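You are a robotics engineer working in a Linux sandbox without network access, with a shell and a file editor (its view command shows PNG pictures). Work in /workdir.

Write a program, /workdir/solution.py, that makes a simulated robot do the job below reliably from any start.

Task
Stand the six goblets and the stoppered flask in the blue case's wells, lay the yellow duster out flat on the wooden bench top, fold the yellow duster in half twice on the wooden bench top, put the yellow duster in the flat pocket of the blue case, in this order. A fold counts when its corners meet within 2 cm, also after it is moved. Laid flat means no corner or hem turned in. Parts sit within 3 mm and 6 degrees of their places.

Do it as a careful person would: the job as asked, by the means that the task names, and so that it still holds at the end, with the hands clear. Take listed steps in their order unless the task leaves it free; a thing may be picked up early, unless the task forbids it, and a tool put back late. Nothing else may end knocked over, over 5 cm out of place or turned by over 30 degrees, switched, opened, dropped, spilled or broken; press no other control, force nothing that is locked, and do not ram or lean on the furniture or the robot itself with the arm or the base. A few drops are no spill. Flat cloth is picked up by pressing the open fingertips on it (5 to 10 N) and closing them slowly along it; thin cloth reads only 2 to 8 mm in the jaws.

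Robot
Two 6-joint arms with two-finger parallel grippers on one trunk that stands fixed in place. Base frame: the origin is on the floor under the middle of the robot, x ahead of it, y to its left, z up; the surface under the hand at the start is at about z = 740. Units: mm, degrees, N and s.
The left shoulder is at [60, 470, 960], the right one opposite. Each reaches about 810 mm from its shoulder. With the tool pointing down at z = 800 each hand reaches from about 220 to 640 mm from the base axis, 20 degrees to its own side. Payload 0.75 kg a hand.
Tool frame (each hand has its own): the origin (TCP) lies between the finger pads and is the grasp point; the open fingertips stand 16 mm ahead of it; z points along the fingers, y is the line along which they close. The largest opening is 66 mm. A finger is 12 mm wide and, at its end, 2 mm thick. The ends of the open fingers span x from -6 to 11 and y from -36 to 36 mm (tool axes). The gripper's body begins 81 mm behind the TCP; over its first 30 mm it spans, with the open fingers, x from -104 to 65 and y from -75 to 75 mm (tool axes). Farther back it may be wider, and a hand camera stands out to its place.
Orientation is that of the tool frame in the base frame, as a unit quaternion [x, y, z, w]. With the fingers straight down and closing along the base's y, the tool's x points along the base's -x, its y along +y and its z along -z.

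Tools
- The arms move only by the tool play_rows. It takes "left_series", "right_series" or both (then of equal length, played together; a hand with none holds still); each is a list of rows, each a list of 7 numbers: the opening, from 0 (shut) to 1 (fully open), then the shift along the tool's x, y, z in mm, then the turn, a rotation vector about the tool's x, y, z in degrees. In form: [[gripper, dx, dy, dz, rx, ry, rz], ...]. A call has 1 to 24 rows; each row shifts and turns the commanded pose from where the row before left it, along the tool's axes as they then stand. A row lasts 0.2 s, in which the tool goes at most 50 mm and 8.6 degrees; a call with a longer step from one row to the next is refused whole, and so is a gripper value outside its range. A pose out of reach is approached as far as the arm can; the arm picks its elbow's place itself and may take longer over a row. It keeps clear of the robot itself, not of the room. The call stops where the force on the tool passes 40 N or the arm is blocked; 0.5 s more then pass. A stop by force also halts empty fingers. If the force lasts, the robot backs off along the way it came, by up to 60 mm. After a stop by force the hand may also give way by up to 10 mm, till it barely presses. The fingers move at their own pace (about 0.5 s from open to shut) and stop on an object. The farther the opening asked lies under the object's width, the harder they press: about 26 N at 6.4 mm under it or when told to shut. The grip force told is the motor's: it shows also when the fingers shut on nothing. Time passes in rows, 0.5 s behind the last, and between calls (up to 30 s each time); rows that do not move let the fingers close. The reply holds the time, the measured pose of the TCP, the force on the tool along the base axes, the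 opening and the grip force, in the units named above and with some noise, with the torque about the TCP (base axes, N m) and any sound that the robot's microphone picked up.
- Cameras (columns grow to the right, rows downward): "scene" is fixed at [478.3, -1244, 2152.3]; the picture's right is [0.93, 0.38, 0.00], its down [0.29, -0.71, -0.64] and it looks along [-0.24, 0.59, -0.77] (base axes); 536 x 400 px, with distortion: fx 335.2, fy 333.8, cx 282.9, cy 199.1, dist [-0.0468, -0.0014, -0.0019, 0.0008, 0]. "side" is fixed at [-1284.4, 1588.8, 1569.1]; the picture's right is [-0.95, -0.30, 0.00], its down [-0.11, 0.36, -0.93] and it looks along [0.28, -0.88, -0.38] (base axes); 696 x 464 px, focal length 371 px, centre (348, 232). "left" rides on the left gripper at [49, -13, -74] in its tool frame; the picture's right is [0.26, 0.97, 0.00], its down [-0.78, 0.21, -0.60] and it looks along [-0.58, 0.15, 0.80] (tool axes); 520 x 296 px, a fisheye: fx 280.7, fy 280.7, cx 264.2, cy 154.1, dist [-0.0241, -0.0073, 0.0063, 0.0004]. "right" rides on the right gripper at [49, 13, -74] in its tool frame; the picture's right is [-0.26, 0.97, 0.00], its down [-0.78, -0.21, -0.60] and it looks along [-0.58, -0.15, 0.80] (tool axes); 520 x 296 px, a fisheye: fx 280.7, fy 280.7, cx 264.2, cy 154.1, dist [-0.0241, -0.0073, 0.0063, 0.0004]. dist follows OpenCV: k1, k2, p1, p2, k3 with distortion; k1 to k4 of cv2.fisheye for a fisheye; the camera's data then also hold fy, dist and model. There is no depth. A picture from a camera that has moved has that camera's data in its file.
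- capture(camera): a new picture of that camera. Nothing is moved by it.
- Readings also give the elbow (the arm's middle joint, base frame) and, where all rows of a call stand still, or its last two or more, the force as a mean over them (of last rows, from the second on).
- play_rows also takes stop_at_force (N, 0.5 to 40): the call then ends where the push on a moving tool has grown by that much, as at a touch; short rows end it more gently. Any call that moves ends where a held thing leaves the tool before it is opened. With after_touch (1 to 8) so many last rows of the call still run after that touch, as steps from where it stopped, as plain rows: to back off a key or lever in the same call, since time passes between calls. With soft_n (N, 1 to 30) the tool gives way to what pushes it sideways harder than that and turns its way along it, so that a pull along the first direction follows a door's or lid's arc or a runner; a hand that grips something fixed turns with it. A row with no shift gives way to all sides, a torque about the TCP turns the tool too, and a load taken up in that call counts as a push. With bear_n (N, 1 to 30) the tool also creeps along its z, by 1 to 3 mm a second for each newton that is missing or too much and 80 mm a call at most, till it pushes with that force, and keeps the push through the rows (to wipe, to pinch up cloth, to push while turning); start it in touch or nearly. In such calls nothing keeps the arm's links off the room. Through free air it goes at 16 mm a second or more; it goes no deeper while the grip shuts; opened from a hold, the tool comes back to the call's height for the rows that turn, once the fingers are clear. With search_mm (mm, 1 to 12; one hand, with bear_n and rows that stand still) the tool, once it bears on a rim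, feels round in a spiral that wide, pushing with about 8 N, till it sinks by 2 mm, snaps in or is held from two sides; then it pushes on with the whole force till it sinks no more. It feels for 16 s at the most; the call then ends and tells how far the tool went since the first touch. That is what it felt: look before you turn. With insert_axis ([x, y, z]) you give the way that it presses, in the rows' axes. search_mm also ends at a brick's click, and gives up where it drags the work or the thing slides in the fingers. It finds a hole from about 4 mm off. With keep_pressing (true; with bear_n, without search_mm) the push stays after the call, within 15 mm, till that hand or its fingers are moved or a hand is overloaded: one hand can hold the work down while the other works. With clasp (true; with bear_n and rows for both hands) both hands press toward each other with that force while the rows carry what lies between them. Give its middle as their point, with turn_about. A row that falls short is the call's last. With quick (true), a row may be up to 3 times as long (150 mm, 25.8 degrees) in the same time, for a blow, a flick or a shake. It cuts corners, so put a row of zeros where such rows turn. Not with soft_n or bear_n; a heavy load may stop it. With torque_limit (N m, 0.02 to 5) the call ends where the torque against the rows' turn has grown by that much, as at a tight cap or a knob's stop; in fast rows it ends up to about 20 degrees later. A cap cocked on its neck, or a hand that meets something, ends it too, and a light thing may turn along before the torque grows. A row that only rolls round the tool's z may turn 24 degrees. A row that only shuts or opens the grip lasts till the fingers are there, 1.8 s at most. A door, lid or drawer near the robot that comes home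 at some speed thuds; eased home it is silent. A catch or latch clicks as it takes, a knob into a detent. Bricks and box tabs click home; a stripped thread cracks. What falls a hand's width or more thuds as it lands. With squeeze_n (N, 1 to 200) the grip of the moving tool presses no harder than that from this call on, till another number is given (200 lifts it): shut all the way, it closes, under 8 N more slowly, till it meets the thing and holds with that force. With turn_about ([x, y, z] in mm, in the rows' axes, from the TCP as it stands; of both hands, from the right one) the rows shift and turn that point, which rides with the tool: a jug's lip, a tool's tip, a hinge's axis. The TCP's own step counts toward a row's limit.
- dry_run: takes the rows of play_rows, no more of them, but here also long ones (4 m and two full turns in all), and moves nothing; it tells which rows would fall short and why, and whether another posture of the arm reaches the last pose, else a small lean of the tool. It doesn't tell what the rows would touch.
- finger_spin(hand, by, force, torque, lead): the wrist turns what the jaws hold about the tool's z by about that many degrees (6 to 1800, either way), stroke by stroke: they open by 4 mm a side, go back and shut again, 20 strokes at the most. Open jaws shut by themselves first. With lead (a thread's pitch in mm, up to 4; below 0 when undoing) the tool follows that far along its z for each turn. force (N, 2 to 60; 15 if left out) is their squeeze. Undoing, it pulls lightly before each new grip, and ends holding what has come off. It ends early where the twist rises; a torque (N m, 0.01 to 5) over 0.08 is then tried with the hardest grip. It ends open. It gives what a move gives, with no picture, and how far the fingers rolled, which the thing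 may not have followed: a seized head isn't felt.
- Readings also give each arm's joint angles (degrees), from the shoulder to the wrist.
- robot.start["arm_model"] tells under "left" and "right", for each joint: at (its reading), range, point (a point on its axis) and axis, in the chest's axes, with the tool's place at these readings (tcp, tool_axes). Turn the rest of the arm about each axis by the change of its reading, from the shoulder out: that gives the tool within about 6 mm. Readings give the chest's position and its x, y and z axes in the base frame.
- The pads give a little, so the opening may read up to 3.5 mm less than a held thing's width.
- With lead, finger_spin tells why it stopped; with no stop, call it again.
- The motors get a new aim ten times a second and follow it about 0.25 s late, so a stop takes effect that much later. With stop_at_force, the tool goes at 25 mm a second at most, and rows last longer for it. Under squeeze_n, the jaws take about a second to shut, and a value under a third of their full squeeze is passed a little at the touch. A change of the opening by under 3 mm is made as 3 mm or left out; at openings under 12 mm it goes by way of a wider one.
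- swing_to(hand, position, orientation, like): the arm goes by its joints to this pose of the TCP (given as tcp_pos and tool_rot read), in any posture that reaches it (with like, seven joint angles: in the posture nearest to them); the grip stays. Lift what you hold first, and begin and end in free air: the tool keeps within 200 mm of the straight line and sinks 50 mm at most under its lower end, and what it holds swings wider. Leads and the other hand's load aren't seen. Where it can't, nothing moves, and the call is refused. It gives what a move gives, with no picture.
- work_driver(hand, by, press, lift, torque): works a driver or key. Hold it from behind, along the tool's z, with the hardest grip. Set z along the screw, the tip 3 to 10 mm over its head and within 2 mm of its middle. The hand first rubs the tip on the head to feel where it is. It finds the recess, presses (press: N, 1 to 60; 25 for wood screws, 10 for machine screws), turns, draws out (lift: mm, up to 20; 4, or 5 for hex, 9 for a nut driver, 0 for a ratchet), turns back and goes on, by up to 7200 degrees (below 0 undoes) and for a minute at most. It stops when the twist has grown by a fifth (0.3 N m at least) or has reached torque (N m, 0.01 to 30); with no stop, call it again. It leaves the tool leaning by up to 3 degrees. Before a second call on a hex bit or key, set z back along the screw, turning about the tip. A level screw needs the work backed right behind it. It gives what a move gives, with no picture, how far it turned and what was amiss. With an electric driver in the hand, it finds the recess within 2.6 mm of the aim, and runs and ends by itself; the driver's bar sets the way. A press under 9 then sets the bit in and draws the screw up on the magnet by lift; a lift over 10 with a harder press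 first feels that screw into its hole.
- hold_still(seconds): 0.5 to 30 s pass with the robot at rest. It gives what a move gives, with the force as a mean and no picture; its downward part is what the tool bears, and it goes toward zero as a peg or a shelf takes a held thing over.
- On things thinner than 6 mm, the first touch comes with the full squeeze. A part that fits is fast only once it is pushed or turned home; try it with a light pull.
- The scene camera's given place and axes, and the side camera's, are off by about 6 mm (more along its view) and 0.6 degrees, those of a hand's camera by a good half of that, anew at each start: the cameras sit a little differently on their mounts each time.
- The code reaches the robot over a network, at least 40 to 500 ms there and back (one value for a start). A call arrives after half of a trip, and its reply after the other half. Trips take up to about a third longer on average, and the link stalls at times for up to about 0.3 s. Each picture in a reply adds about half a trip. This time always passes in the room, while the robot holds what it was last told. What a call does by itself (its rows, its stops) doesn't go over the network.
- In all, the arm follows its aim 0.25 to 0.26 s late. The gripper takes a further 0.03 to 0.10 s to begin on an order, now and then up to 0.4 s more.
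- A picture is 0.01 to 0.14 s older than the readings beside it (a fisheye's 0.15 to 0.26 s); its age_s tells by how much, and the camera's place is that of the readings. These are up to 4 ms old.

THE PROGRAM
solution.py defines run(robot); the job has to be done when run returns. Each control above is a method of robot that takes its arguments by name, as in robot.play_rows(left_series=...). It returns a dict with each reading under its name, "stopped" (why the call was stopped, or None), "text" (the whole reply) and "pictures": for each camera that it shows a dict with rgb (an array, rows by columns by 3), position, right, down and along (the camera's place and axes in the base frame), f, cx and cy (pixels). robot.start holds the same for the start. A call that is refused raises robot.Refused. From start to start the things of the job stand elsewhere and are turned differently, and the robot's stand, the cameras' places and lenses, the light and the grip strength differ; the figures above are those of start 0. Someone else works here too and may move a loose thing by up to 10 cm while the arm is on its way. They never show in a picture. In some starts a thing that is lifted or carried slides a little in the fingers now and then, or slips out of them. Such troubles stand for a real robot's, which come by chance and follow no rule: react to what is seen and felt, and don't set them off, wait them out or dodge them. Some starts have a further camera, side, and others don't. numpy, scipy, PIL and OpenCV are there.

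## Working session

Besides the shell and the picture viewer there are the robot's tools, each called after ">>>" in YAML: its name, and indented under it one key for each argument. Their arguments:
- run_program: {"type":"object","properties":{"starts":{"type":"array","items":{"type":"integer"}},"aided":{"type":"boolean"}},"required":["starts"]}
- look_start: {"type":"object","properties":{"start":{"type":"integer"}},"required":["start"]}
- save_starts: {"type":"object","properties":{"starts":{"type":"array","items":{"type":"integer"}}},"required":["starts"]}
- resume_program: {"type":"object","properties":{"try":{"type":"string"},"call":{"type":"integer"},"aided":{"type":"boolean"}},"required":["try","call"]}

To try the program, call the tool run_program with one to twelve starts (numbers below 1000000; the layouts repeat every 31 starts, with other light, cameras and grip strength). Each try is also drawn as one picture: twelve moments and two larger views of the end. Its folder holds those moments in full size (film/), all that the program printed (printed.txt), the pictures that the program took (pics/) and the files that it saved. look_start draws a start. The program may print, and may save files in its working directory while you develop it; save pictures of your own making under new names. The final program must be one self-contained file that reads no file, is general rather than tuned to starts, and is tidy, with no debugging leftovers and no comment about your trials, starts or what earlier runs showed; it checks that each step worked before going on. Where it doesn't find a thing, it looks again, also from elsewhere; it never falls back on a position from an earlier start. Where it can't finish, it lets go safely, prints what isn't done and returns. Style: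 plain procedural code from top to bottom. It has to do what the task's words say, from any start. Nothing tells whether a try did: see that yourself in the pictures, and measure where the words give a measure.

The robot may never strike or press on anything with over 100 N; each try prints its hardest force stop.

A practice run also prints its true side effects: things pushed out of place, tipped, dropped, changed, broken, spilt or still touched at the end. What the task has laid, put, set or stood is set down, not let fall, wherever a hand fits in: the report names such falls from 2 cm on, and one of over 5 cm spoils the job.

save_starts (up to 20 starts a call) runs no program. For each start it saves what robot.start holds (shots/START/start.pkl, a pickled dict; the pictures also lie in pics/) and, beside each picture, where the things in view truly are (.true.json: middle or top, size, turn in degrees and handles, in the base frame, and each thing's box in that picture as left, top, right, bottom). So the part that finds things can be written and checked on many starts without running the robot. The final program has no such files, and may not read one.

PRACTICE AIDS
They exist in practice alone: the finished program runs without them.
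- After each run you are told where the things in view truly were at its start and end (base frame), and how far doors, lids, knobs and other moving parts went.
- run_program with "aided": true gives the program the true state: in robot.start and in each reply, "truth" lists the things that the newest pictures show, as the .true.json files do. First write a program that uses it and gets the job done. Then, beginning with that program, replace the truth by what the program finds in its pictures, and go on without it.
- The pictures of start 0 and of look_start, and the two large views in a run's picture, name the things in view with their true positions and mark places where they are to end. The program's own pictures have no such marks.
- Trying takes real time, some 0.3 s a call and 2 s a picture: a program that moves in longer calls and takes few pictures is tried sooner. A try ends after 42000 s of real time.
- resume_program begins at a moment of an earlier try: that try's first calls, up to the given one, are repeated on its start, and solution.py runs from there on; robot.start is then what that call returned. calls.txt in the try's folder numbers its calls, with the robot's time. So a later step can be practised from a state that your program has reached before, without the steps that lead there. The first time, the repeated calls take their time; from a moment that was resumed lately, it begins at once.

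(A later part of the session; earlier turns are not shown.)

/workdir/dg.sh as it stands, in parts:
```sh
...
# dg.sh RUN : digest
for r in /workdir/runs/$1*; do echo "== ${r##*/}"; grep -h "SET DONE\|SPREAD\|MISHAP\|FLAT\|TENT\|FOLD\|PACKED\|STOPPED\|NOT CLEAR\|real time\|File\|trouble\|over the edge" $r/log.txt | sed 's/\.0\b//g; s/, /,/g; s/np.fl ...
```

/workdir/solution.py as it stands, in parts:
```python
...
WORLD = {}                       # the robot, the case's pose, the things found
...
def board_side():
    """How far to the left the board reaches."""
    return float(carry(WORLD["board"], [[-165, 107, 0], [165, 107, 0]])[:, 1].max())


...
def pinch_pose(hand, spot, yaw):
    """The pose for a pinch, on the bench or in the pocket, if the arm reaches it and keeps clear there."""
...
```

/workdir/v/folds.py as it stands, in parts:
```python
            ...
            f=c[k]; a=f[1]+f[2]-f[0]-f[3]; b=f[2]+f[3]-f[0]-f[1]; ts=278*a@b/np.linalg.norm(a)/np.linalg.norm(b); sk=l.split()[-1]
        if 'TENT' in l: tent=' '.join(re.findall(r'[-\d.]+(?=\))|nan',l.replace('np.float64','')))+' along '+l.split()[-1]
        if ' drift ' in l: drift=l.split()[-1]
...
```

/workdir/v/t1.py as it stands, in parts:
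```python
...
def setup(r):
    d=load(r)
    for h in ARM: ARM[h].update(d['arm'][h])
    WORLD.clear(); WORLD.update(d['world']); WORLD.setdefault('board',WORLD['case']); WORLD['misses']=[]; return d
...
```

```bash
cd /workdir && head -3 runs/080_start24/calls.txt | cut -c1-200; grep -n -i "force\|block" runs/080_start24/calls.txt | cut -c1-200 | head -20; grep -n -i "force\|block" runs/080_start2/calls.txt | cut -c1-200| head; cat src/c_room.py; sed -n 1,433p src/a_core.py | grep -n "^def " | tr '\n' ' '
```

```text
1 0.9 s swing_to
2 3.6 s play_rows
3 4.6 s swing_to


# ---------------------------------------------------------------- keeping clear

FINGERTIP = np.array([4.0, 0.0, TIP])
PLATE = (-250, -610, 770), (178, 610, 845)       # what the arms stand on, with the room that they keep from it


def box_shell(low, high, step=9.0):
    axes = [np.linspace(a, b, int(np.ceil((b - a) / step)) + 1) for a, b in zip(low, high)]
    grid = np.stack(np.meshgrid(*axes, indexing="ij"), -1).reshape(-1, 3)
    return grid[np.any((grid == low) | (grid == high), axis=1)]


def gripper_body(hand):
    """Points on the rail, the camera, the bracket opposite it and the wrist, in the tool frame."""
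    camera_y = -13 * SIDE[hand]
    return np.vstack([box_shell((-36, -76, -100), (26, 76, -76), 12),
                      box_shell((20, camera_y - 13, -98), (65, camera_y + 13, -73)),
                      box_shell((-110, -24, -140), (-36, 24, -92), 13),
                      box_shell((-38, -22, -225), (20, 22, -100), 22)])


BODY = {hand: gripper_body(hand) for hand in SIDE}


def finger_points(width):
    """Points on both fingers at an opening, in the tool frame."""
    points = []
    for back in (0, 4, 8, 13, 19, 26, 34, 43, 53, 64, 76, 90):
        for x in np.linspace(max(-0.44 * back, -31), min(8 + 0.25 * back, 27), 3 if back < 15 else 5):
            for y in (0.06 * back, min(2 + 0.38 * back, 27)):
                points += [(x, s * (width / 2 + y), TIP - back) for s in (-1, 1)]
    return np.array(points)


def box_distance(points, low, high):
    out = np.maximum(np.subtract(low, points), np.subtract(points, high))
    return np.linalg.norm(np.maximum(out, 0), axis=-1) + np.minimum(out.max(-1), 0)


def rod_distance(points, a, b, radius):
    """Distance from a cylinder with the axis from a to b."""
    axis, offset = unit(np.subtract(b, a)), points - np.asarray(a)
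    along = offset @ axis
    out = np.stack([np.linalg.norm(offset - along[:, None] * axis, axis=1) - radius,
                    np.maximum(-along, along - length(np.subtract(b, a)))], 1)
    return np.linalg.norm(np.maximum(out, 0), axis=1) + np.minimum(out.max(1), 0)


def case_distance(points):
    """Distance from the case's walls and insert, from the board and from the room behind it where the leaflet leans."""
    p, b = (carry(inverse(WORLD[frame]), points) for frame in ("case", "board"))
    boxes = [((-155, -100, 700), (155, 100, POCKET)), ((30, -100, 700), (155, 100, INSERT)),
             ((-155, -100, 700), (-151, 100, RIM)), ((151, -100, 700), (155, 100, RIM)),
             ((-155, -100, 700), (155, -96, RIM)), ((-155, 96, 700), (155, 100, RIM))]
    board = box_distance(b, (-165, -293, 700), (165, 107, BOARD))
    leaflet = np.maximum(200 + 0.45 * (b[:, 2] - BENCH) - b[:, 0], np.abs(b[:, 1] + 93) - 225)
    return np.min([box_distance(p, low, high) for low, high in boxes] + [board, leaflet], axis=0)


def clearance(hand, T, width, rods=None):
    """How far the gripper at T stays from the case and from the things (rods) that stand about."""
    body = carry(T, BODY[hand])
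    points = np.vstack([carry(T, finger_points(width)), body])
    low = points[points[:, 2] < 960]
    room = body[:, 2].min() - BENCH
    if len(low):
        room = min([room, case_distance(low).min(), box_distance(low, *PLATE).min()]
                   + [rod_distance(low, *rod).min() for rod in (WORLD.get("rods", []) if rods is None else rods)])
    return float(room)


def hands_apart(hand, T):
    """How far the open gripper at T stays from the other one."""
    other = OTHER[hand]
    return cdist(carry(T, np.vstack([finger_points(FULL), BODY[hand]])),
                 carry(tool(other), np.vstack([finger_points(ARM[other]["width"]), BODY[other]]))).min()
28:def turn(axis, angle): 37:def spin(vector): 41:def spin_of(R): 45:def pose(position, R=None): 53:def inverse(T): 57:def carry(T, points): 61:def shifted(T, shift): 65:def nudged(T, x): 70:def gap(A, B): 75:def unit(v): 80:def length(v): 84:def heading(v): 88:def toward(angle): 92:def wrapped(angle): 96:def aimed(yaw, tilt=0.0): 114:def shoulder(hand): 118:def bearing(hand, point): 122:def chain(hand, q): 134:def joints_for(hand, T, near): 154:def gravity_load(hand, q): 166:def joint_errors(hand, q, errors): 170:def base_error(hand, errors): 175:def true_tool(hand, q): 180:def true_joints(hand, T, near): 190:def reachable(hand, T): 196:def first_reachable(hand, poses): 200:def raised(hand, T, height): 210:def mount(hand): 215:def tool(hand): 219:def camera_model(hand, q): 235:def fit_errors(hand): 252:def read_pose(reply, hand): 256:def take_readings(reply): 267:def wake_up(robot): 281:def lag_scale(hand, q): 286:def rows_between(A, B, grip): 295:def still_rows(hand, n): 299:def line(A, B, speed=30.0, n=None): 306:def joint_path(hand, poses, q=None): 318:def commands_for(hand, path): 336:def play(series, **options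): 357:def follow(paths, rest=0, grips=None, **options): 380:def trace(hand, poses, **options): 387:def move(hand, T, speed=30.0, grip=None, **options): 394:def anchor(hand): 411:def joint_line(hand, goal, q=None): 417:def go(hand, T, grip=None, **options): 431:def set_grip(hand, width, **options): 
```

```bash
cd /workdir && sed -n 281,433p src/a_core.py; grep -n -i "stop" runs/080_start24/log.txt | cut -c1-220 | head -30;  grep -n -i "stop" runs/080_start2/log.txt | cut -c1-220 | head
```

```text
def lag_scale(hand, q):
    """The shoulder's friction grows with its load."""
    return np.array([1, max(gravity_load(hand, q)[1], 2.0), 1, 1, 1, 1])


def rows_between(A, B, grip):
    step = inverse(A) @ B
    rotation = spin_of(step[:3, :3])
    n = int(max(1, np.ceil(length(step[:3, 3]) / 49), np.ceil(length(rotation) / 8.5)))
    part = spin(rotation / n)
    shifts = [np.linalg.matrix_power(part.T, k) @ step[:3, 3] / n for k in range(n)]
    return [[grip / FULL, *map(float, s), *map(float, rotation / n)] for s in shifts]


def still_rows(hand, n):
    return [[ARM[hand]["grip"] / FULL, 0, 0, 0, 0, 0, 0] for _ in range(n)]


def line(A, B, speed=30.0, n=None):
    """Poses from A (left out) to B, at most `speed` mm apart."""
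    d = gap(B, A)
    n = n or int(max(1, np.ceil(length(d[:3]) / speed), np.ceil(length(d[3:]) / min(7.0, speed / 3))))
    return [nudged(A, d * k / n) for k in range(1, n + 1)]


def joint_path(hand, poses, q=None):
    """Motor angles along a path of true poses; None if the arm cannot follow it."""
    q, path = ARM[hand]["q"] if q is None else q, []
    for T in poses:
        new = true_joints(hand, T, q)
        if new is None or np.abs(new - q).max() > 60:
            return None
        q = new
        path.append(q)
    return path


def commands_for(hand, path):
    """Commanded poses that lead the joints along a path, each ahead by its friction."""
    arm = ARM[hand]
    at = arm["q"].copy()
    aim = joints_for(hand, arm["command"], at)
    aim = at.copy() if aim is None else aim
    commands, travel = [], np.zeros(6)
    for q in path:
        step = q - at
        moves = np.abs(step) > 0.06
        lag = np.where(step > 0, arm["lag"][0], arm["lag"][1]) * lag_scale(hand, q)
        aim = np.where(moves, q + lag, aim)
        travel = np.where(moves, np.where(step * travel > 0, travel, 0) + step, travel)
        at = np.where(moves, q, at)
        commands.append(chain(hand, aim)[0])
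    return commands, aim, travel


def play(series, **options):
    """Play rows for one or both hands. Returns the reason if they were cut short."""
    count = len(next(iter(series.values())))
    for first in range(0, count, 24):
        parts = {hand + "_series": rows[first:first + 24] for hand, rows in series.items()}
        try:
            reply = take_readings(WORLD["robot"].play_rows(**parts, **options))
        except WORLD["robot"].Refused as refusal:
            for hand in series:
                ARM[hand].update(command=chain(hand, ARM[hand]["q"])[0], anchored=False)
            raise Trouble("a move was refused (%s)" % refusal) from refusal
        why = reply["stopped"] or ("out of reach" if "out of reach" in reply["text"] else None)
        if why or "bear_n" in options:
            for hand in series:
                ARM[hand].update(command=chain(hand, ARM[hand]["q"])[0], anchored=False)
        if why:
            dev_print("stopped:", why)  #DEV
            return why
    return None


def follow(paths, rest=0, grips=None, **options):
    """Lead one or both hands along paths of motor angles of equal length."""
    plans = {hand: commands_for(hand, path) for hand, path in paths.items()}
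    series = {hand: [] for hand in paths}
    for k in range(len(next(iter(paths.values())))):
        for hand in paths if grips is not None else ():
            ARM[hand]["grip"] = float(grips[k])
        steps = {hand: rows_between(ARM[hand]["command"], plans[hand][0][k], ARM[hand]["grip"])
                 for hand in paths}
        most = max(len(rows) for rows in steps.values())
        for hand, rows in steps.items():
            series[hand] += rows + still_rows(hand, most - len(rows))
            ARM[hand]["command"] = plans[hand][0][k]
    why = play({hand: rows + still_rows(hand, rest) for hand, rows in series.items()}, **options)
    for hand, (_, aim, travel) in plans.items():
        arm = ARM[hand]
        if arm["anchored"] and not options:
            seen = (aim - arm["q"]) / lag_scale(hand, arm["q"])
            for k, moved in enumerate((travel > 1.5, travel < -1.5)):
                arm["lag"][k] += 0.2 * moved * np.clip(seen - arm["lag"][k], -0.3, 0.3)
    return why


def trace(hand, poses, **options):
    path = joint_path(hand, poses)
    if path is None:
        raise Trouble("a move of the %s hand is out of its reach" % hand)
    return follow({hand: path}, **options)


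def move(hand, T, speed=30.0, grip=None, **options):
    """Move the tool in a straight line to the true pose T."""
    if grip is not None:
        ARM[hand]["grip"] = float(grip)
    return trace(hand, line(tool(hand), T, speed), **options)


def anchor(hand):
    """In free air: make the commanded pose known again after a call that changed it."""
    arm = ARM[hand]
    if arm["anchored"]:
        return
    T = chain(hand, arm["q"] + arm["lag"].mean(0) * lag_scale(hand, arm["q"]))[0]
    q = arm["q"]
    try:
        take_readings(WORLD["robot"].swing_to(
            hand=hand, position=T[:3, 3].tolist(), orientation=Rotation.from_matrix(T[:3, :3]).as_quat().tolist(),
            like=[float(a) for a in (q[0], q[1], 0, q[2], q[3], q[4], q[5])]))
    except WORLD["robot"].Refused as refusal:
        dev_print("anchor refused", refusal)  #DEV
        return
    arm.update(command=T, anchored=True)


def joint_line(hand, goal, q=None):
    q = ARM[hand]["q"] if q is None else q
    n = int(max(1, np.ceil(np.max(np.abs(goal - q) / [4, 4, 5, 7, 7, 7]))))
    return [q + (goal - q) * k / n for k in range(1, n + 1)]


def go(hand, T, grip=None, **options):
    """Move through free air to T: straight if the arm can, else by its joints."""
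    anchor(hand)
    if grip is not None:
        ARM[hand]["grip"] = float(grip)
    goal = None if T is None else true_joints(hand, T, USUAL)
    if goal is None:
        raise Trouble("a pose of the %s hand is out of its reach" % hand)
    path = joint_path(hand, line(tool(hand), T, 38.0))
    if path is None or np.abs(path[-1] - goal).max() > 1:
        path = joint_line(hand, goal)
    return follow({hand: path}, **options)


def set_grip(hand, width, **options):
    ARM[hand]["grip"] = float(width)
    return play({hand: still_rows(hand, 2)}, **options)
180:[420 936s] stopped: out of reach
181:[421 937s] stopped: out of reach
182:[422 938s] stopped: out of reach
184:[423 939s] stopped: out of reach
192:[431 957s] stopped: stopped in row 23 (left hand): the force on the tool passed its limit at 42 N (the readings are from after the stop) (hand on the other arm); the commanded pose is now the measured one
193:[432 958s] stopped: stopped in row 5 (left hand): the force on the tool passed its limit at 42 N (the readings are from after the stop) (hand on the other arm); the commanded pose is now the measured one
194:[433 960s] stopped: stopped in row 3 (left hand): the force on the tool passed its limit at 49 N (the readings are from after the stop) (hand on the other arm); the commanded pose is now the measured one
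212:[455 1007s] stopped: stopped in row 24 (left hand): the force on the tool passed its limit at 41 N (the readings are from after the stop) (hand on the other arm); the commanded pose is now the measured one
213:[456 1009s] stopped: stopped in row 6 (left hand): the force on the tool passed its limit at 42 N (the readings are from after the stop) (hand on the other arm); the commanded pose is now the measured one
214:[457 1010s] stopped: stopped in row 3 (left hand): the force on the tool passed its limit at 45 N (the readings are from after the stop) (hand on the other arm); the commanded pose is now the measured one
226:[474 1044s] stopped: stopped in row 7 (left hand): the force on the tool passed its limit at 40 N (the readings are from after the stop); the commanded pose is now the measured one
289:[567 1244s] stopped: stopped in row 6 (right hand): the force on the tool passed its limit at 44 N (the readings are from after the stop); the commanded pose is now the measured one
382:[706 1560s] stopped: stopped in row 8 (left hand): the held thing left the tool; the commanded pose is now the measured one
86:[300 584s] stopped: stopped in row 5 (left hand): the force on the tool passed its limit at 41 N (the readings are from after the stop) (hand on the other arm); the commanded pose is now the measured one
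```

```bash
cd /workdir && f() { sed -n "$2p" runs/080_start$1/log.txt | grep -v "map view\|  hem \|MARK" | sed 's/\.0\b//g; s/, /,/g; s/np.float64//g; s/array//g; s/  */ /g; s/,74[12]\]/]/g; s/(the readings.*stop)//; s/; the commanded.*//' | cut -c1-190; }; f 24 147,236; echo; f 24 278,290; echo; f 2 72,88
```

```text
[372 820s] MISHAP its halves came out unequal
[373 820s] mishap open 0.95 top 752 corners [[574,393],[301,406],[281,142,743],[535,127]] sides [273,265,254,269,385,365] {}
[383 843s] flat? 75687 sides [273. 272. 281. 276.] dents [8.5 8.1 9.4 3.3] hollow 6.1 doubt 0
[383 843s] lack 25 at [ 129. -148.] way -21 ends 123
[386 853s] drag [351. 308.] [-56. 29.] 0 miss [10.8 -4.3 0.8 -0.9 -2. 0.8] [ 8. -4. 10.7]
[387 854s] then [ 4.9 -2. 0.7 -1.6 -2.9 -0.1] [ 8.6 -3. 5.4]
[391 862s] ironed open 0.96 top 751 corners [[523,419],[251,432],[234,163],[497,155]] sides [272,269,263,265,385,371] {}
[391 862s] flat? 77274 sides [279. 272. 278. 283.] dents [10.3 3.8 7.5 3.5] hollow 6 doubt 0
[391 862s] lack 16 at [ 132. -146.] way -27 ends 146
[394 873s] drag [477. 242.] [ 75. -38.] 0 miss [-0.6 -1.8 -1. -0.2 -0. -0.3] [-15.2 8. 7.2]
[398 881s] ironed open 0.98 top 749 corners [[599,384],[327,399],[304,134,743],[568,115]] sides [272,266,265,271,386,373] {}
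[398 881s] flat? 77905 sides [282. 278. 279. 278.] dents [7.8 6.6 8.2 2.8] hollow 7.5 doubt 0
[398 881s] flat? 77905 sides [282. 278. 279. 278.] dents [7.8 6.6 8.2 2.8] hollow 7.5 doubt 0
[398 881s] FLAT open 0.98 top 749 corners [[599,384],[327,399],[304,134,743],[568,115]] sides [272,266,265,271,386,373] {}
[399 882s] frame [[299,127],[580,110],[610,386],[332,403]] goal [354. 267.] skew 15.6
[399 882s] open 0.98 top 749 corners [[599,384],[327,399],[304,134,743],[568,115]] sides [272,266,265,271,386,373] {}
[402 894s] drag [371. 270.] [-102. 6.] 3 miss [ 8.2 -2.4 0.8 -0.9 -1.5 -0.9] [ 8.7 -4.1 9.8]
[403 896s] then [ 4.1 -2.3 1.4 -1.5 -2. 0. ] [ 5.8 -2.5 11.1]
[408 905s] frame [[226,118],[503,143],[497,417],[208,398]] goal [354. 267.] skew 15.1
[408 905s] open 0.96 top 751 corners [[489,415],[230,396,717],[231,127],[493,147]] sides [261,270,263,268,386,364] {}
[411 915s] drag [287. 174.] [-15. 7.] -6 miss [ 6.7 -2.7 0.6 -0.9 -1. 0.1] [ 7.7 -6.3 3.9]
[412 917s] then [ 2.9 -2.8 0.8 -1.8 -1.6 -0.3] [ 5.1 -5.1 3.9]
[416 925s] frame [[224,125],[494,137],[496,414],[219,402]] goal [354. 267.] skew 15
[416 925s] open 0.92 top 750 corners [[489,411],[232,399,717],[223,136,723],[484,143]] sides [258,263,262,268,382,361] {}
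[419 931s] hems right view 73 [ nan 128.4] true [-137.2 123.8] along [-18. -8.] tilt 34
[419 931s] aim right shift -1.6 extra -13.3 size 275 nan
[420 936s] stopped: out of reach
[421 937s] stopped: out of reach
[422 938s] stopped: out of reach
[422 938s] drag [295. 170.] [-12. 3.] -4 miss [ 3.4 52.7 150.6 16.9 -4.1 -32.7] [-4.2 3.5 6. ]
[423 939s] stopped: out of reach
[423 939s] then [ 3.4 52.6 150.4 16.9 -4. -32.7] [-3.9 3.2 5.8]
[427 946s] frame [[224,124],[494,136],[496,414],[224,403]] goal [354. 267.] skew 14.4
[427 946s] open 0.92 top 750 corners [[489,411],[232,399,717],[223,136,723],[484,143]] sides [258,263,262,268,382,361] {}
[430 950s] hems right view 75 [ nan 127.8] true [-137.6 123.3] along [-17. -8.] tilt 34
[430 950s] aim right shift -2.1 extra -13 size 275 nan
[431 957s] stopped: stopped in row 23 (left hand): the force on the tool passed its limit at 42 N  (hand on the other arm)
[432 958s] stopped: stopped in row 5 (left hand): the force on the tool passed its limit at 42 N  (hand on the other arm)
[433 960s] stopped: stopped in row 3 (left hand): the force on the tool passed its limit at 49 N  (hand on the other arm)
[433 960s] drag [284. 179.] [-12. 3.] -4 miss [ 17.8 -46.9 58.8 -7.2 -6.8 -6.1] [ 0. 0.2 -2.9]
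[434 962s] then [ 7.5 -17.1 60.4 -7.7 -7.5 -1.4] [ 2.9 -7. -3.1]
[439 971s] frame [[224,125],[494,136],[496,414],[218,402]] goal [354. 267.] skew 14.9
[439 971s] open 0.92 top 750 corners [[489,411],[232,399,717],[223,136,723],[484,143]] sides [258,263,262,268,382,361] {}
[442 975s] hems right view 77 [nan 88.] true [-172.4 88.5] along [12. 21.] tilt 31
[442 975s] aim right shift -6.6 extra -13.2 size 275 nan
[445 985s] drag [298. 168.] [-12. 3.] -4 miss [ 6.4 -0.8 0.6 -0.6 -0.8 0. ] [ 7.4 -6.3 5.4]
[446 987s] then [ 3.2 -1.6 0.7 -1.2 -1.4 0.1] [ 4.6 -3.7 7.1]
[451 996s] frame [[216,128],[485,131],[497,410],[222,404]] goal [354. 267.] skew 16.1
[451 996s] open 0.92 top 751 corners [[489,406],[232,400,716],[218,142,715],[476,139]] sides [258,258,259,267,379,359] {}
[454 1000s] hems right view 79 [147.5 87.2] true [-170.2 87.7] along [18. 26.] tilt 30
[454 1000s] aim right shift 14.1 extra -13.7 size 275 234.7
[455 1007s] stopped: stopped in row 24 (left hand): the force on the tool passed its limit at 41 N  (hand on the other arm)
[456 1009s] stopped: stopped in row 6 (left hand): the force on the tool passed its limit at 42 N  (hand on the other arm)
[457 1010s] stopped: stopped in row 3 (left hand): the force on the tool passed its limit at 45 N  (hand on the other arm)
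[457 1010s] drag [310. 170.] [-5. 0.] -2 miss [ 13.1 -46.8 72. -7.6 -8. -6.4] [-2.4 1.5 0. ]
[458 1012s] then [ 6. -16.1 68.6 -7.6 -8.8 -2.5] [ 5.9 -8.9 -4.3]
[463 1021s] frame [[216,128],[485,131],[496,410],[220,404]] goal [354. 267.] skew 15.6
[463 1021s] open 0.92 top 751 corners [[489,406],[232,400,716],[218,142,715],[476,139]] sides [258,258,259,267,379,359] {}
[466 1026s] hems right view 81 [167.7 65.2] true [-191.5 66.4] along [46. 53.] tilt 26
[466 1026s] aim right shift 14.1 extra -13.5 size 275 232.9
[470 1038s] drag [377. 171.] [-5. -3.] -3 miss [ 5.4 1.2 0.2 -0.3 -0.4 -0. ] [ 6.1 -3.8 2.4]
[471 1039s] then [ 2.9 -2.7 0.6 -0.9 -1.1 0. ] [ 5.9 -3.2 1.5]
[474 1044s] stopped: stopped in row 7 (left hand): the force on the tool passed its limit at 40 N 
[480 1056s] frame [[241,127],[475,128],[493,404],[240,406]] goal [354. 267.] skew 7
[480 1056s] open 0.9 top 751 corners [[489,401],[232,400,716],[221,142,709],[473,135]] sides [258,258,254,266,373,360] {}
[483 1060s] hems right view 85 [165.5 63. ] true [-188.6 63.5] along [31. 31.] tilt 31
[483 1060s] aim right shift 6.5 extra -9.7 size 244 228.5
[486 1068s] drag [293. 216.] [-11. 3.] -2 miss [ 4.4 -1.9 0.7 -0.8 -0.7 -0. ] [ 5.4 -4.2 5.4]
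[490 1076s] MISHAP the flat duster could not be slid within both hands' reach

[550 1210s] aim right shift 11.9 extra -12.6 size 275 233.5
[553 1220s] drag [272. 167.] [-7. 2.] -2 miss [ 4.6 -1.4 0.7 -0.8 -0.4 -0. ] [ 6.2 -5.5 3.4]
[558 1229s] frame [[223,130],[483,127],[499,406],[231,407]] goal [354. 267.] skew 14.1
[558 1229s] open 0.91 top 751 corners [[491,402],[231,401,718],[223,144,706],[474,136]] sides [261,257,254,266,373,361] {}
[561 1233s] hems right view 98 [ nan 72.8] true [-178. 73.1] along [21. 27.] tilt 30
[561 1233s] aim right shift -6.2 extra -12.8 size 275 nan
[564 1239s] hems left view 99 [ nan 128.4] true [-132.5 127. ] along [ -1. -16.] tilt 0
[564 1239s] aim left shift -8 extra -3.1 size 275 nan
[567 1244s] stopped: stopped in row 6 (right hand): the force on the tool passed its limit at 44 N 
[567 1244s] MISHAP the way to the duster is not free

[263 509s] glance view 56 n 1 area 44408 open 0.54
[263 509s] apex [263. 252.] -39 slack 1.3
[263 509s] open 0.54 top 830 corners [[398,113,826],[273,252],[455,369,744],[423,316]] sides [205,217,62,221,275,163] {}
[280 536s] lowest left [ 406. -13. 1097.] views 4 hang 318 angle 55 ('c2','err',([-0., 0., 3.]),'others',([ -3.,119.,130.,319.]))
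[280 536s] cone [30. 31. 32. 32. 32. 33.]
[280 536s] clamp left [ 414. 35. 1185. -91. 150. 23.] cost -30.4 of -30.4 opening 52
[285 550s] clamped 1.6 span 233 corners in tool [[33,12,54],[40,-34,81]]
[287 559s] stretch [ 6.3 26.9 -1.7] span 248 [(1.6,([ 7.2,-3.8, 6.3])),(1.6,([1.3,2.5,4.8]))]
[288 563s] stretch [ 0.5 15.2 0.4] span 263 [(1.6,([ 9.2,-4.6, 7.2])),(1.6,([0.5,1. ,3.3]))]
[293 572s] draped open 0.49 top 830 corners [[398,113,827],[270,252],[476,392],[403,319]] sides [208,250,103,223,302,149] {}
[297 579s] glance view 62 n 1 area 43129 open 0.54
[297 579s] apex [260. 247.] -36 slack 1.1
[297 579s] open 0.54 top 830 corners [[398,114,827],[270,252],[476,394],[404,317]] sides [207,251,105,221,303,149] {}
[300 584s] stopped: stopped in row 5 (left hand): the force on the tool passed its limit at 41 N  (hand on the other arm)
[300 584s] MISHAP the way to the duster is not free
[301 584s] mishap open 0.56 top 784 corners [[403,92,784],[268,245],[476,394],[401,307]] sides [208,256,115,219,313,146] {}
```

```bash
cd /workdir && for s in 0 10 13 14 19 22 24 4 7; do echo "S$s"; grep -h "felt \|at end\|clamp tip\|\] clamped open\|FOLD2" runs/080_start$s/log.txt | awk '/at end/{a=$0;next} /felt/{print;next} /clamp tip/{b=$0;next} /clamped open/{c=$0;next} /FOLD2/{print a; print b; print c; print}' | sed 's/^\[[0-9 s]*\] //; s/\.0\b//g; s/, /,/g; s/np.float64//g; s/  */ /g; s/,74[12]\]/]/g; s/ area [0-9]*//; s/dents \[[0-9,]*\] //; s/open 0.[0-9]* //; s/ sides \[[0-9,]*\] {}//; s/top [0-9]* //; s/corners //' | cut -c1-140; done; sed -n '/^def dev_folded/,/^def /p' src/z_dev.py
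```

```text
S0
felt [388.4 617.7 717.5] seen 618 [ 5.4 6.7 -5.4]
at end sides [146,279,116,278] [[414,638,735],[396,633,737],[422,361],[418,364]] APART [5,19]
clamp tip [370.5 617.2 744.1] 2.2 [-7.6 -8.9 11.6] [369. 619. 741. -91. 56. -90.]
clamped [[414,639,746],[399,634,749],[422,362],[418,364]]
FOLD2 sides [141,141,141,142] [[415,368,743],[403,367,743],[421,360],[418,364]] APART [5,5,10,12,16,20]
S10
felt [387.1 666.7 718.1] seen 663 [ 6.7 9.4 -4.2]
at end sides [139,278,144,278] [[402,406,753],[417,678,739],[414,680,738],[398,407,749]] APART [4,6]
clamp tip [380.8 667.5 745. ] 2.7 [ -8.6 -11.1 14.5] [380. 668. 741. -94. 56. -90.]
clamped [[402,407,753],[416,679,747],[414,680,746],[399,408,749]]
FOLD2 sides [145,142,146,144] [[405,406],[408,397],[406,397,743],[403,406]] APART [2,2,9,9,10,10]
S13
felt [389. 609. 718.5] seen 607 [ 5.3 6.6 -4.3]
at end sides [142,282,136,274] [[425,352],[417,359,743],[428,633,737],[425,629,737]] APART [5,11]
clamp tip [379.4 608.1 743.6] 2 [-7.7 -8.8 11.4] [378. 610. 741. -92. 56. -90.]
clamped [[425,352],[417,359,743],[430,630,753],[425,626,749]]
FOLD2 sides [136,144,143,137] [[425,352],[417,356],[423,350],[421,358,744]] APART [3,5,8,8,8,9]
S14
felt [390.6 654.7 716.2] seen 650 [ 4.3 7.2 -3.8]
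at end sides [141,279,142,277] [[424,679,725],[446,672,739],[426,399,753],[423,408,748]] APART [11,27]
clamp tip [392.7 655.7 743.9] 2 [-7.3 -9.3 9.9] [392. 656. 741. -94. 56. -90.]
clamped [[426,679,756],[447,673,749],[428,401,752],[424,410,748]]
FOLD2 sides [145,150,141,127] [[411,388,743],[430,391,743],[428,398,743],[427,406,743]] APART [7,8,16,19,20,24]
at end sides [143,280,135,276] [[438,668,732],[445,667,738],[430,395,753],[426,399,750]] APART [6,9]
clamp tip [392.3 655.1 742.7] 3.5 [-7.5 -9. 10.8] [393. 656. 741. -94. 56. -90.]
clamped [[438,672,747],[446,669,745],[431,397,753],[428,401,750]]
FOLD2 sides [139,145,143,137] [[419,388,750],[425,390,752],[432,397,752],[429,401,749]] APART [6,7,10,12,16,16]
S19
felt [390.1 614.7 716.5] seen 610 [ 5.4 6.2 -3.7]
at end sides [139,280,141,276] [[426,630,743],[421,633,737],[410,361],[395,357,743]] APART [9,16]
clamp tip [380.3 614. 743.6] 2.8 [-7.5 -8.8 11.4] [379. 616. 741. -92. 56. -90.]
clamped [[427,628,751],[421,633,747],[410,361],[395,357,743]]
FOLD2 sides [144,144,144,147] [[420,351],[416,349],[409,357],[397,352]] APART [5,10,12,14,19,23]
S22
felt [391.4 603.5 718.9] seen 601 [ 3.8 5.8 -3.2]
at end sides [135,279,144,277] [[423,344,743],[430,619,735],[439,617,737],[411,344,743]] APART [9,12]
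clamp tip [389.4 605.3 742.6] 1.9 [-7.6 -7.6 8.6] [389. 605. 741. -93. 56. -90.]
clamped [[423,345,743],[429,620,747],[437,619,745],[412,345,744]]
FOLD2 sides [134,140,144,138] [[424,347],[418,352,745],[425,350,744],[413,347]] APART [4,7,8,9,11,13]
S24
felt [387.5 710.9 715.6] seen 708 [ 6.3 8.9 -3.8]
at end sides [131,281,139,275] [[434,733,730],[446,722,743],[426,448],[427,462]] APART [14,21]
clamp tip [398.4 709.1 746.2] 2.1 [ -8.4 -10.5 13.2] [397. 712. 741. -93. 48. -90.]
clamped [[435,735,761],[447,717,759],[427,451],[427,465]]
FOLD2 sides [133,155,147,146] [[422,435,745],[437,451],[427,448],[429,461]] APART [10,13,13,14,22,27]
S4
felt [389.5 665.9 714.6] seen 667 [ 4.9 7.3 -5.5]
at end sides [141,287,142,269] [[424,686,725],[420,419],[412,411],[424,681,730]] APART [7,11]
clamp tip [374.5 665.3 743.1] 2.1 [-6.5 -8.9 10.2] [374. 667. 741. -91. 56. -90.]
clamped [[420,692,749],[420,419],[412,411],[421,684,748]]
FOLD2 sides [141,150,146,140] [[422,417,744],[419,416],[413,410],[425,431,746]] APART [4,9,12,14,17,25]
S7
felt [389.9 666.6 719.9] seen 659 [ 6.5 9.1 -3.8]
at end sides [129,274,141,282] [[414,689,731],[411,682,735],[404,409],[395,417]] APART [8,12]
clamp tip [373.1 666.4 746.6] 2.6 [ -8.8 -10.5 14.1] [372. 668. 741. -90. 56. -90.]
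clamped [[414,692],[410,685,743],[404,410],[396,418]]
FOLD2 sides [133,157,146,155] [[422,388,743],[419,400],[404,412],[398,416]] APART [7,12,20,27,31,38]
at end sides [143,278,126,278] [[414,684,729],[410,686,737],[416,413,744],[415,412]] APART [3,9]
clamp tip [369.6 666.4 747.3] 2.2 [ -9.4 -10.6 16.9] [370. 668. 741. -91. 56. -90.]
clamped [[416,690,744],[412,688,749],[416,417,743],[415,416]]
FOLD2 sides [140,148,145,140] [[419,409,748],[416,406,743],[416,414],[416,415]] APART [1,6,8,9,9,10]
def dev_folded(tag, shape, frame=None):
    if shape is None: return dev_print(tag, "no shape")
    frame = frame_of(shape) if frame is None else frame
    c = dev_cloth(); t = dev_truth("yellow duster")[0] if c is not None else None
    text = ""
    if c is not None:
        d = {(i, j): length(c[i] - c[j]) for i in range(4) for j in range(i)}
        text = "open %.2f corners %s" % (t["lies_open"], c.round().astype(int).tolist())
        text += " APART %s" % sorted(round(v) for v in d.values() if v < 100)
    dev_print(tag, "area", round(shape["area"]), "sides", sides_of(frame).round().astype(int).tolist(), "dents", dents_of(shape, frame).round().astype(int).tolist(), text)


def dev_hems(hand, inward, reaches):
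```

```bash
cd /workdir && ./build.sh t_cloth && sed -n 1,25p v/t1.py && sed -n '/^def frame_of/,/^def /p' src/d_cloth_see.py && sed -n '/^def park/,/^def /p' src/b_see.py && cat src/i_run.py src/t_cloth.py
```

```text
from prof import *
import solution as S, glob
def setup(r):
    d=load(r)
    for h in ARM: ARM[h].update(d['arm'][h])
    WORLD.clear(); WORLD.update(d['world']); WORLD.setdefault('board',WORLD['case']); WORLD['misses']=[]; return d
def draw(v,things,s=1):
    im=cv2.resize(v['rgb'][:,:,::-1],None,fx=s,fy=s,interpolation=cv2.INTER_CUBIC).copy()
    for t in things:
        _,at,n,g=edges_in_view(v,t['kind'],t['T'])
        for p,k in zip(at,g): cv2.circle(im,tuple(np.rint((p+.5)*s-.5).astype(int)),0 if s<2 else 1,(255,0,0) if k else (255,255,0),-1)
    return im
KIND={'small goblet':'goblet','engraved flask':'flask','flask stopper':'stopper'}
if __name__=="__main__":
  for r in sorted(glob.glob('/workdir/runs/031*')):
    r=r.split('/')[-1]; d=setup(r); V=[v for v in d['views'] if v.get('tag')=='survey']
    DEV['lines'].clear(); t0=time.time()
    th=find_standing(V); dt=time.time()-t0
    out=[]
    for t in d['extra']:
        if t.get('late') and not t['tilt'] and 'stop' not in t['name']:
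            c=[x for x in th if x['kind']==KIND[t['name']] and length((x['T'][:3,3]-t['centre'])[:2])<10]
            out.append("%s %.2f"%((c[0]['T'][:2,3]-t['centre'][:2]).round(1),c[0]['share']) if c else 'MISS')
    print(r,len(th),'%.1fs'%dt,out); print('    rejected',sorted([float(l.split()[-1]) for l in DEV['lines'] if float(l.split()[-1])<=.36])[::-1][:6])
def frame_of(shape):
    """The four-sided figure that fits the duster's outline: its corners, anticlockwise from the near right."""
    points = shape["outline"][~shape["doubtful"] & (shape["outline"][:, 0] > BENCH_EDGE + 6)]
    corners = cv2.boxPoints(cv2.minAreaRect(shape["outline"].astype(np.float32))).astype(float)
    corners = corners[np.argsort([(heading(c - corners.mean(0)) + 180) % 360 for c in corners])]
    for reach in (22, 10, 5):
        lines = []
        for a, b in zip(corners, np.roll(corners, -1, 0)):
            along = (points - a) @ (b - a) / length(b - a) ** 2
            near = points[(along > 0.1) & (along < 0.9) & (np.abs(cross2(unit(b - a), points - a)) < reach)]
            lines.append(fit_line(near) if len(near) > 0.3 * length(b - a) else (a, unit(b - a)))
        corners = np.array([p + u * cross2(q - p, v) / cross2(u, v) for (p, u), (q, v) in zip(lines[-1:] + lines, lines)])
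    return corners


def box_round(spot, size):
def park(hand):
    go(hand, pose([300, 430 * SIDE[hand], 1010], aimed(0)))


def recentre():


# ---------------------------------------------------------------- the job

def get_ready(robot):
    """Let each arm learn its errors from the case, with the other one out of its way."""
    wake_up(robot)
    for hand in ("right", "left"):
        park(OTHER[hand])
        calibrate(hand)
    park("left")


def let_go_safely():
    """Set down whatever is still held, and take both hands clear."""
    if ARM["right"]["grip"] == 0 and holding():
        anchor("right")
        move("right", raised("right", tool("right"), BENCH + 5 - tip_of("right")[2]), speed=8, stop_at_force=14)
        set_grip("right", 46)
    put_duster_down()


def run(robot):
    undone = ["the goblets and the stoppered flask are not all in their wells", "the duster is not folded and in the pocket"]
    try:
        get_ready(robot)
        stand_set()
        undone.pop(0)
        see_to_duster()
        print("The job is done.")
    except Trouble as trouble:
        print("Stopped, because %s. Not done: %s." % (trouble, "; ".join(undone)))
        dev_print("STOPPED", trouble)  #DEV
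    try:
        let_go_safely()
    except Trouble as trouble:
        print("The hands are not both clear: %s." % trouble)
        dev_print("NOT CLEAR", trouble)  #DEV

def main(robot):
    dev_begin(robot)
    DEV["budget"] = 3
    park("right")
    see_to_duster()
    dev_print("CLOTH DONE")
```

```bash
cd /workdir/v && cat > reach1.py <<'E'
from t1 import *
import solution as S
for r in sys.argv[1:]:
    d=setup(r); bs=board_side(); print(r,'bs',round(bs),'case',WORLD['case'][:2,3].round())
    for yaw in (70,78,86,94):
        row=[]
        for dy in (36,42,48,56,64,72,80):
            xs=[x for x in range(280,420,4) if pinch_pose('right',(x,bs+dy),yaw) is not None]
            row.append('%d:%s'%(dy,(min(xs),max(xs)) if xs else '-'))
        print(yaw,' '.join(row))
E
python3 reach1.py 080_start24 080_start2 080_start3 080_start4 2>&1 | tail -24
```

```text
080_start24 bs 89 case [458. -18.]
70 36:- 42:(280, 284) 48:(280, 320) 56:(280, 336) 64:(280, 332) 72:(280, 328) 80:(284, 328)
78 36:(280, 280) 42:(280, 316) 48:(280, 332) 56:(280, 344) 64:(280, 324) 72:(280, 316) 80:(280, 316)
86 36:(280, 308) 42:(280, 336) 48:(280, 336) 56:(280, 360) 64:(280, 356) 72:(280, 304) 80:(280, 300)
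94 36:(280, 316) 42:(280, 324) 48:(280, 332) 56:(280, 344) 64:(280, 340) 72:(280, 288) 80:(280, 288)
080_start2 bs 89 case [451. -19.]
70 36:- 42:(280, 284) 48:(280, 320) 56:(280, 332) 64:(280, 328) 72:(284, 324) 80:(284, 320)
78 36:- 42:(280, 316) 48:(280, 332) 56:(280, 340) 64:(280, 360) 72:(280, 308) 80:(280, 308)
86 36:(280, 304) 42:(280, 336) 48:(280, 336) 56:(280, 360) 64:(280, 356) 72:(280, 296) 80:(280, 296)
94 36:(280, 312) 42:(280, 324) 48:(280, 332) 56:(280, 344) 64:(280, 336) 72:(280, 284) 80:(280, 280)
080_start3 bs 88 case [442. -21.]
70 36:- 42:(280, 288) 48:(280, 340) 56:(280, 336) 64:(280, 336) 72:(280, 316) 80:(284, 312)
78 36:(280, 284) 42:(280, 320) 48:(280, 348) 56:(280, 356) 64:(280, 364) 72:(280, 312) 80:(280, 300)
86 36:(280, 324) 42:(280, 340) 48:(280, 352) 56:(280, 364) 64:(280, 360) 72:(280, 336) 80:(280, 288)
94 36:(280, 316) 42:(280, 328) 48:(280, 328) 56:(280, 348) 64:(280, 344) 72:(280, 320) 80:-
080_start4 bs 47 case [453. -63.]
70 36:(280, 368) 42:(280, 384) 48:(280, 408) 56:(280, 416) 64:(280, 404) 72:(280, 392) 80:(280, 380)
78 36:(280, 376) 42:(280, 408) 48:(280, 412) 56:(280, 416) 64:(280, 416) 72:(280, 384) 80:(280, 372)
86 36:(280, 400) 42:(280, 412) 48:(280, 412) 56:(280, 416) 64:(280, 416) 72:(280, 384) 80:(280, 360)
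94 36:(280, 392) 42:(280, 396) 48:(280, 404) 56:(280, 404) 64:(280, 404) 72:(280, 376) 80:(280, 348)
```

```bash
cd /workdir && for s in 0 2 3 4 7 9 10 13 14 19 22 24; do echo -n "S$s: "; grep -h "SPREAD\|clamp left\|clamp right\|\] apex\|\] hung\|FLAT\|MISHAP\|\] clamped [0-9]" runs/080_start$s/log.txt | sed 's/^\[[0-9 s]*\] //' | awk '/SPREAD/{printf "\n   SPREAD "} /clamp right/{printf "R "} /clamp left/{printf "L%s ", ($NF==66||$NF=="66.0")?"c":"h"} /^clamped/{printf "(%s) ", $4} /^apex/{printf "[%s %s] ", $(NF-2), $NF} /^hung/{printf "HUNG "} /FLAT/{printf "FLAT "} /MISHAP/{printf "M(%s %s) ", $3,$4}'; echo; done
```

```text
S0: 
   SPREAD R (231) Lh (226) [-51 1.5] HUNG FLAT M(halves came) FLAT M(corners do) 
   SPREAD R (195) Lh (262) [-54 1.4] HUNG FLAT 
S2: 
   SPREAD R (234) Lh (216) [-21 11.7] Lh (238) [-36 6.6] Lc (281) R (295) Lh (233) [-51 1.5] Lh (227) [-39 1.3] Lh (233) [-36 1.1] M(way to) 
   SPREAD R R R (229) Lh (213) [-21 27.2] Lh Lh (237) [-27 37.3] Lc (279) R (242) Lh (194) [-33 3.7] Lc (250) R (270) Lh (215) [-24 16.1] M(two neighbouring) 
   SPREAD R (181) Lh (215) [-45 1.3] Lh Lh (236) [-45 1.4] Lc (276) R R (266) Lh (223) [-39 0.9] Lh (218) [-36 1.1] Lh (212) [-45 8.4] M(two neighbouring) 
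   SPREAD 
S3: 
   SPREAD R (114) Lh (252) [-30 37.2] Lh (253) [-39 1.3] Lc Lc (312) R (298) Lh (234) [-93 19.2] Lh (243) [-36 15.3] Lh (229) [-30 31.4] M(two neighbouring) 
   SPREAD R (295) Lh Lh (234) [-21 3.5] HUNG 
   SPREAD R (237) Lh (247) [-48 3.4] Lc (290) R (276) Lc (272) R (284) Lh (209) [-54 11.0] Lh (234) [-60 1.2] Lh (224) [-87 17.9] M(two neighbouring) 
   SPREAD 
S4: 
   SPREAD R (153) Lh (238) [-48 1.2] Lh (246) [-84 27.9] Lc (309) R (307) Lh (236) [-57 0.9] HUNG FLAT M(halves came) FLAT 
S7: 
   SPREAD R (190) Lh (251) [-45 1.0] Lh (255) [-42 1.8] HUNG FLAT M(halves came) FLAT M(halves came) FLAT M(halves came) FLAT M(halves came) FLAT M(corners do) 
   SPREAD R (268) Lh (259) [-51 1.7] HUNG FLAT M(halves came) FLAT 
S9: 
   SPREAD R (226) Lc Lc (205) R (323) Lh (241) [-42 1.2] [-42 1.9] HUNG FLAT M(right hand) FLAT M(right hand) FLAT M(right hand) FLAT M(right hand) FLAT M(right hand) FLAT M(right hand) FLAT M(right hand) FLAT M(right hand) FLAT M(right hand) FLAT M(right hand) FLAT M(right hand) FLAT M(right hand) FLAT M(right hand) FLAT M(right hand) FLAT M(right hand) FLAT M(right hand) FLAT M(right hand) FLAT M(right hand) FLAT M(right hand) 
S10: 
   SPREAD R (211) Lh (244) [-39 3.6] Lh (239) [-39 0.7] Lc (298) R (295) Lh (237) [-48 1.2] HUNG FLAT 
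S13: 
   SPREAD R (199) Lh Lh (220) [-21 0.5] HUNG 
   SPREAD R (216) Lh (258) [-60 1.2] HUNG FLAT M(halves came) FLAT M(halves came) FLAT 
S14: 
   SPREAD R (96) Lh (263) [-39 1.8] Lh (269) [-45 1.4] Lc (312) R (303) Lh (255) [-60 1.0] HUNG FLAT M(corners do) 
   SPREAD R (290) Lh (248) [-48 3.1] Lh (242) [-45 3.5] Lc (285) R (305) Lh (265) [-51 1.9] Lh (261) [-45 6.4] Lh (252) [-54 1.6] M(two neighbouring) 
   SPREAD R (256) Lh Lh (255) [-54 1.6] HUNG FLAT 
S19: 
   SPREAD R (223) Lh (253) [-39 1.4] Lh (249) [-36 1.0] Lc (308) R (297) Lh (245) [-63 1.5] HUNG FLAT 
S22: 
   SPREAD R R R (234) Lh Lh (258) [-51 0.9] HUNG FLAT M(halves came) FLAT M(halves came) FLAT M(halves came) FLAT 
S24: 
   SPREAD R (221) Lh (268) [-51 1.7] Lh (247) [-39 1.0] Lc (304) R (300) Lh (236) [-69 9.7] Lh (238) [-69 8.1] HUNG FLAT M(halves came) FLAT M(flat duster) FLAT M(way to) FLAT M(halves came) FLAT M(corners do) 
   SPREAD R (217) Lh (244) [-57 2.1] Lh (232) [-42 0.6] Lc (285) R (283) Lh (240) [-45 1.9] Lh (240) [-42 1.8] Lh (239) [-48 1.5] M(two neighbouring) 
   SPREAD R (235) Lh (225) [-45 1.1] HUNG FLAT M(corners do) 
   SPREAD 
```

```bash
cd /workdir && sed -n '/^HEM\b/,$p' src/d_cloth_see.py | head -90; cat v/at.py | head -30
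```

```text
HEM = np.arange(-140, 141, 10.0)         # places along the two hems that meet in the hanging duster's lowest corner
LEVELS = np.arange(10, 91, 10.0)         # heights over that corner


def yellowness(view):
    """Over 1 where a pixel shows the duster, about 0 on the bench."""
    r, g, b = np.moveaxis(cv2.GaussianBlur(view["image"], (0, 0), 0.7) + 6, -1, 0)
    hue = np.log(g / b) - 0.9 * np.log(r / g)
    wood = (np.abs(hue - 0.08) < 0.17) & (r > 1.1 * g) & (g > 1.1 * b) & (g > 60) & (r < 255)
    base, redness = (np.median(hue[wood]), np.median((r / g)[wood])) if wood.sum() > 500 else (0.06, 1.22)
    unclipped = np.where(r > 255, np.maximum(r, np.minimum(g, 240) * redness), r)
    score = (np.log(g / b) - 0.9 * np.log(unclipped / g) - base) / 0.2
    score = np.maximum(score, np.where(b < 0.96 * g, (g - 238) / 15, 0))
    return np.where((r > 0.95 * g) & (g > 35), np.minimum(score, 2), 0).astype(np.float32)


def yellowness_on_bench(view):
    """As yellowness, but also where glare makes the duster pale."""
    r, g, b = np.moveaxis(cv2.GaussianBlur(view["image"], (0, 0), 0.7), -1, 0)
    pale = np.clip(1 + (1.035 - r / (g + 1)) / 0.05, 0, 2) * (g > 200) * (r > 0.95 * g) * (b < 0.9 * g)
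    return np.maximum(yellowness(view), pale).astype(np.float32)


def map_points(cells):
    return np.asarray(cells, float) + MAP_ORIGIN


def bench_map(view, z=BENCH + 1, slant=1.5):
    """The picture's yellowness on a 1 mm map of the level z; nan where it does not show."""
    x, y = MAP_ORIGIN
    grid = level_grid(x, x + MAP_SHAPE[0], y, y + MAP_SHAPE[1], z, 1.0)
    pixels = project(view, grid)
    score = np.where(ARM[view["hand"]]["fingers"], np.nan, yellowness_on_bench(view))
    flat = sample(score, pixels, np.nan)
    eye = view["T"][:3, 3]
    flat[np.hypot(grid[..., 0] - eye[0], grid[..., 1] - eye[1]) > slant * (eye[2] - z)] = np.nan
    return flat


def largest_patch(mask):
    """The largest joined part of a mask, with its holes filled."""
    contours, _ = cv2.findContours(mask.astype(np.uint8), cv2.RETR_EXTERNAL, cv2.CHAIN_APPROX_NONE)
    patch = np.zeros(mask.shape, np.uint8)
    if contours:
        cv2.drawContours(patch, [max(contours, key=cv2.contourArea)], -1, 1, -1)
    return patch > 0


def outline_of(patch):
    """Points 1 mm apart round a patch of the map, anticlockwise."""
    contour = max(cv2.findContours(patch.astype(np.uint8), cv2.RETR_EXTERNAL, cv2.CHAIN_APPROX_NONE)[0], key=len)
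    points = gaussian_filter1d(map_points(contour[:, 0, ::-1]), 1.0, axis=0, mode="wrap")
    if np.sum(points[:, 0] * np.roll(points[:, 1], -1) - points[:, 1] * np.roll(points[:, 0], -1)) < 0:
        points = points[::-1]
    points = np.vstack([points, points[:1]])
    run = np.r_[0, np.cumsum(np.linalg.norm(np.diff(points, axis=0), axis=1))]
    return np.stack([np.interp(np.arange(0, run[-1], 1.0), run, column) for column in points.T], 1)


def cross2(a, b):
    return a[..., 0] * b[..., 1] - a[..., 1] * b[..., 0]


def fit_line(points):
    """A point on the line through points, and its direction."""
    return points.mean(0), np.linalg.svd(points - points.mean(0), full_matrices=False)[2][0]


def shape_from(flat):
    """The duster as a map shows it, or None."""
    patch = largest_patch(cv2.morphologyEx((np.nan_to_num(flat) > 1).astype(np.uint8), cv2.MORPH_OPEN, disk(1)))
    if patch.sum() < 1500:
        return None
    outline = outline_of(patch)
    cells = np.rint(outline - MAP_ORIGIN).astype(int)
    doubtful = grown(np.isnan(flat) & ~patch, 3)[cells[:, 0], cells[:, 1]]
    return dict(patch=patch, outline=outline, doubtful=doubtful, area=float(patch.sum()),
                middle=map_points(np.argwhere(patch).mean(0)))


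def depth_in(shape, spot):
    """How far inside the duster's outline a spot lies."""
    return cv2.pointPolygonTest(shape["outline"].astype(np.float32), (float(spot[0]), float(spot[1])), True)


def frame_of(shape):
    """The four-sided figure that fits the duster's outline: its corners, anticlockwise from the near right."""
    points = shape["outline"][~shape["doubtful"] & (shape["outline"][:, 0] > BENCH_EDGE + 6)]
    corners = cv2.boxPoints(cv2.minAreaRect(shape["outline"].astype(np.float32))).astype(float)
    corners = corners[np.argsort([(heading(c - corners.mean(0)) + 180) % 360 for c in corners])]
import pickle,sys,cv2,re,glob
sys.path.insert(0,'/workdir')
from mont import montage
# at.py RUN cols scale crop TAG[,TAG] [starts] : the map before each log line with TAG -> v/a.png
ims=[];lab=[];c=int(sys.argv[4])
for r in sorted(glob.glob('/workdir/runs/%s*'%sys.argv[1])):
    s=r.split('start')[1]
    if len(sys.argv)>6 and s not in sys.argv[6].split(','): continue
    S=pickle.load(open(r+'/log.pkl','rb'))['shown']
    for l in open(r+'/log.txt'):
        m=re.search(r'(map|glance) view (\d+)',l)
        if m: i=int(m[2])
        for t in sys.argv[5].split(','):
            if '] '+t in l: ims.append(S[i][c:400-c,c:400-c,::-1].copy()); lab.append('%s:%d %s'%(s,i,t))
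montage(ims,int(sys.argv[2]),'/workdir/v/a.png',float(sys.argv[3]),lab)
```

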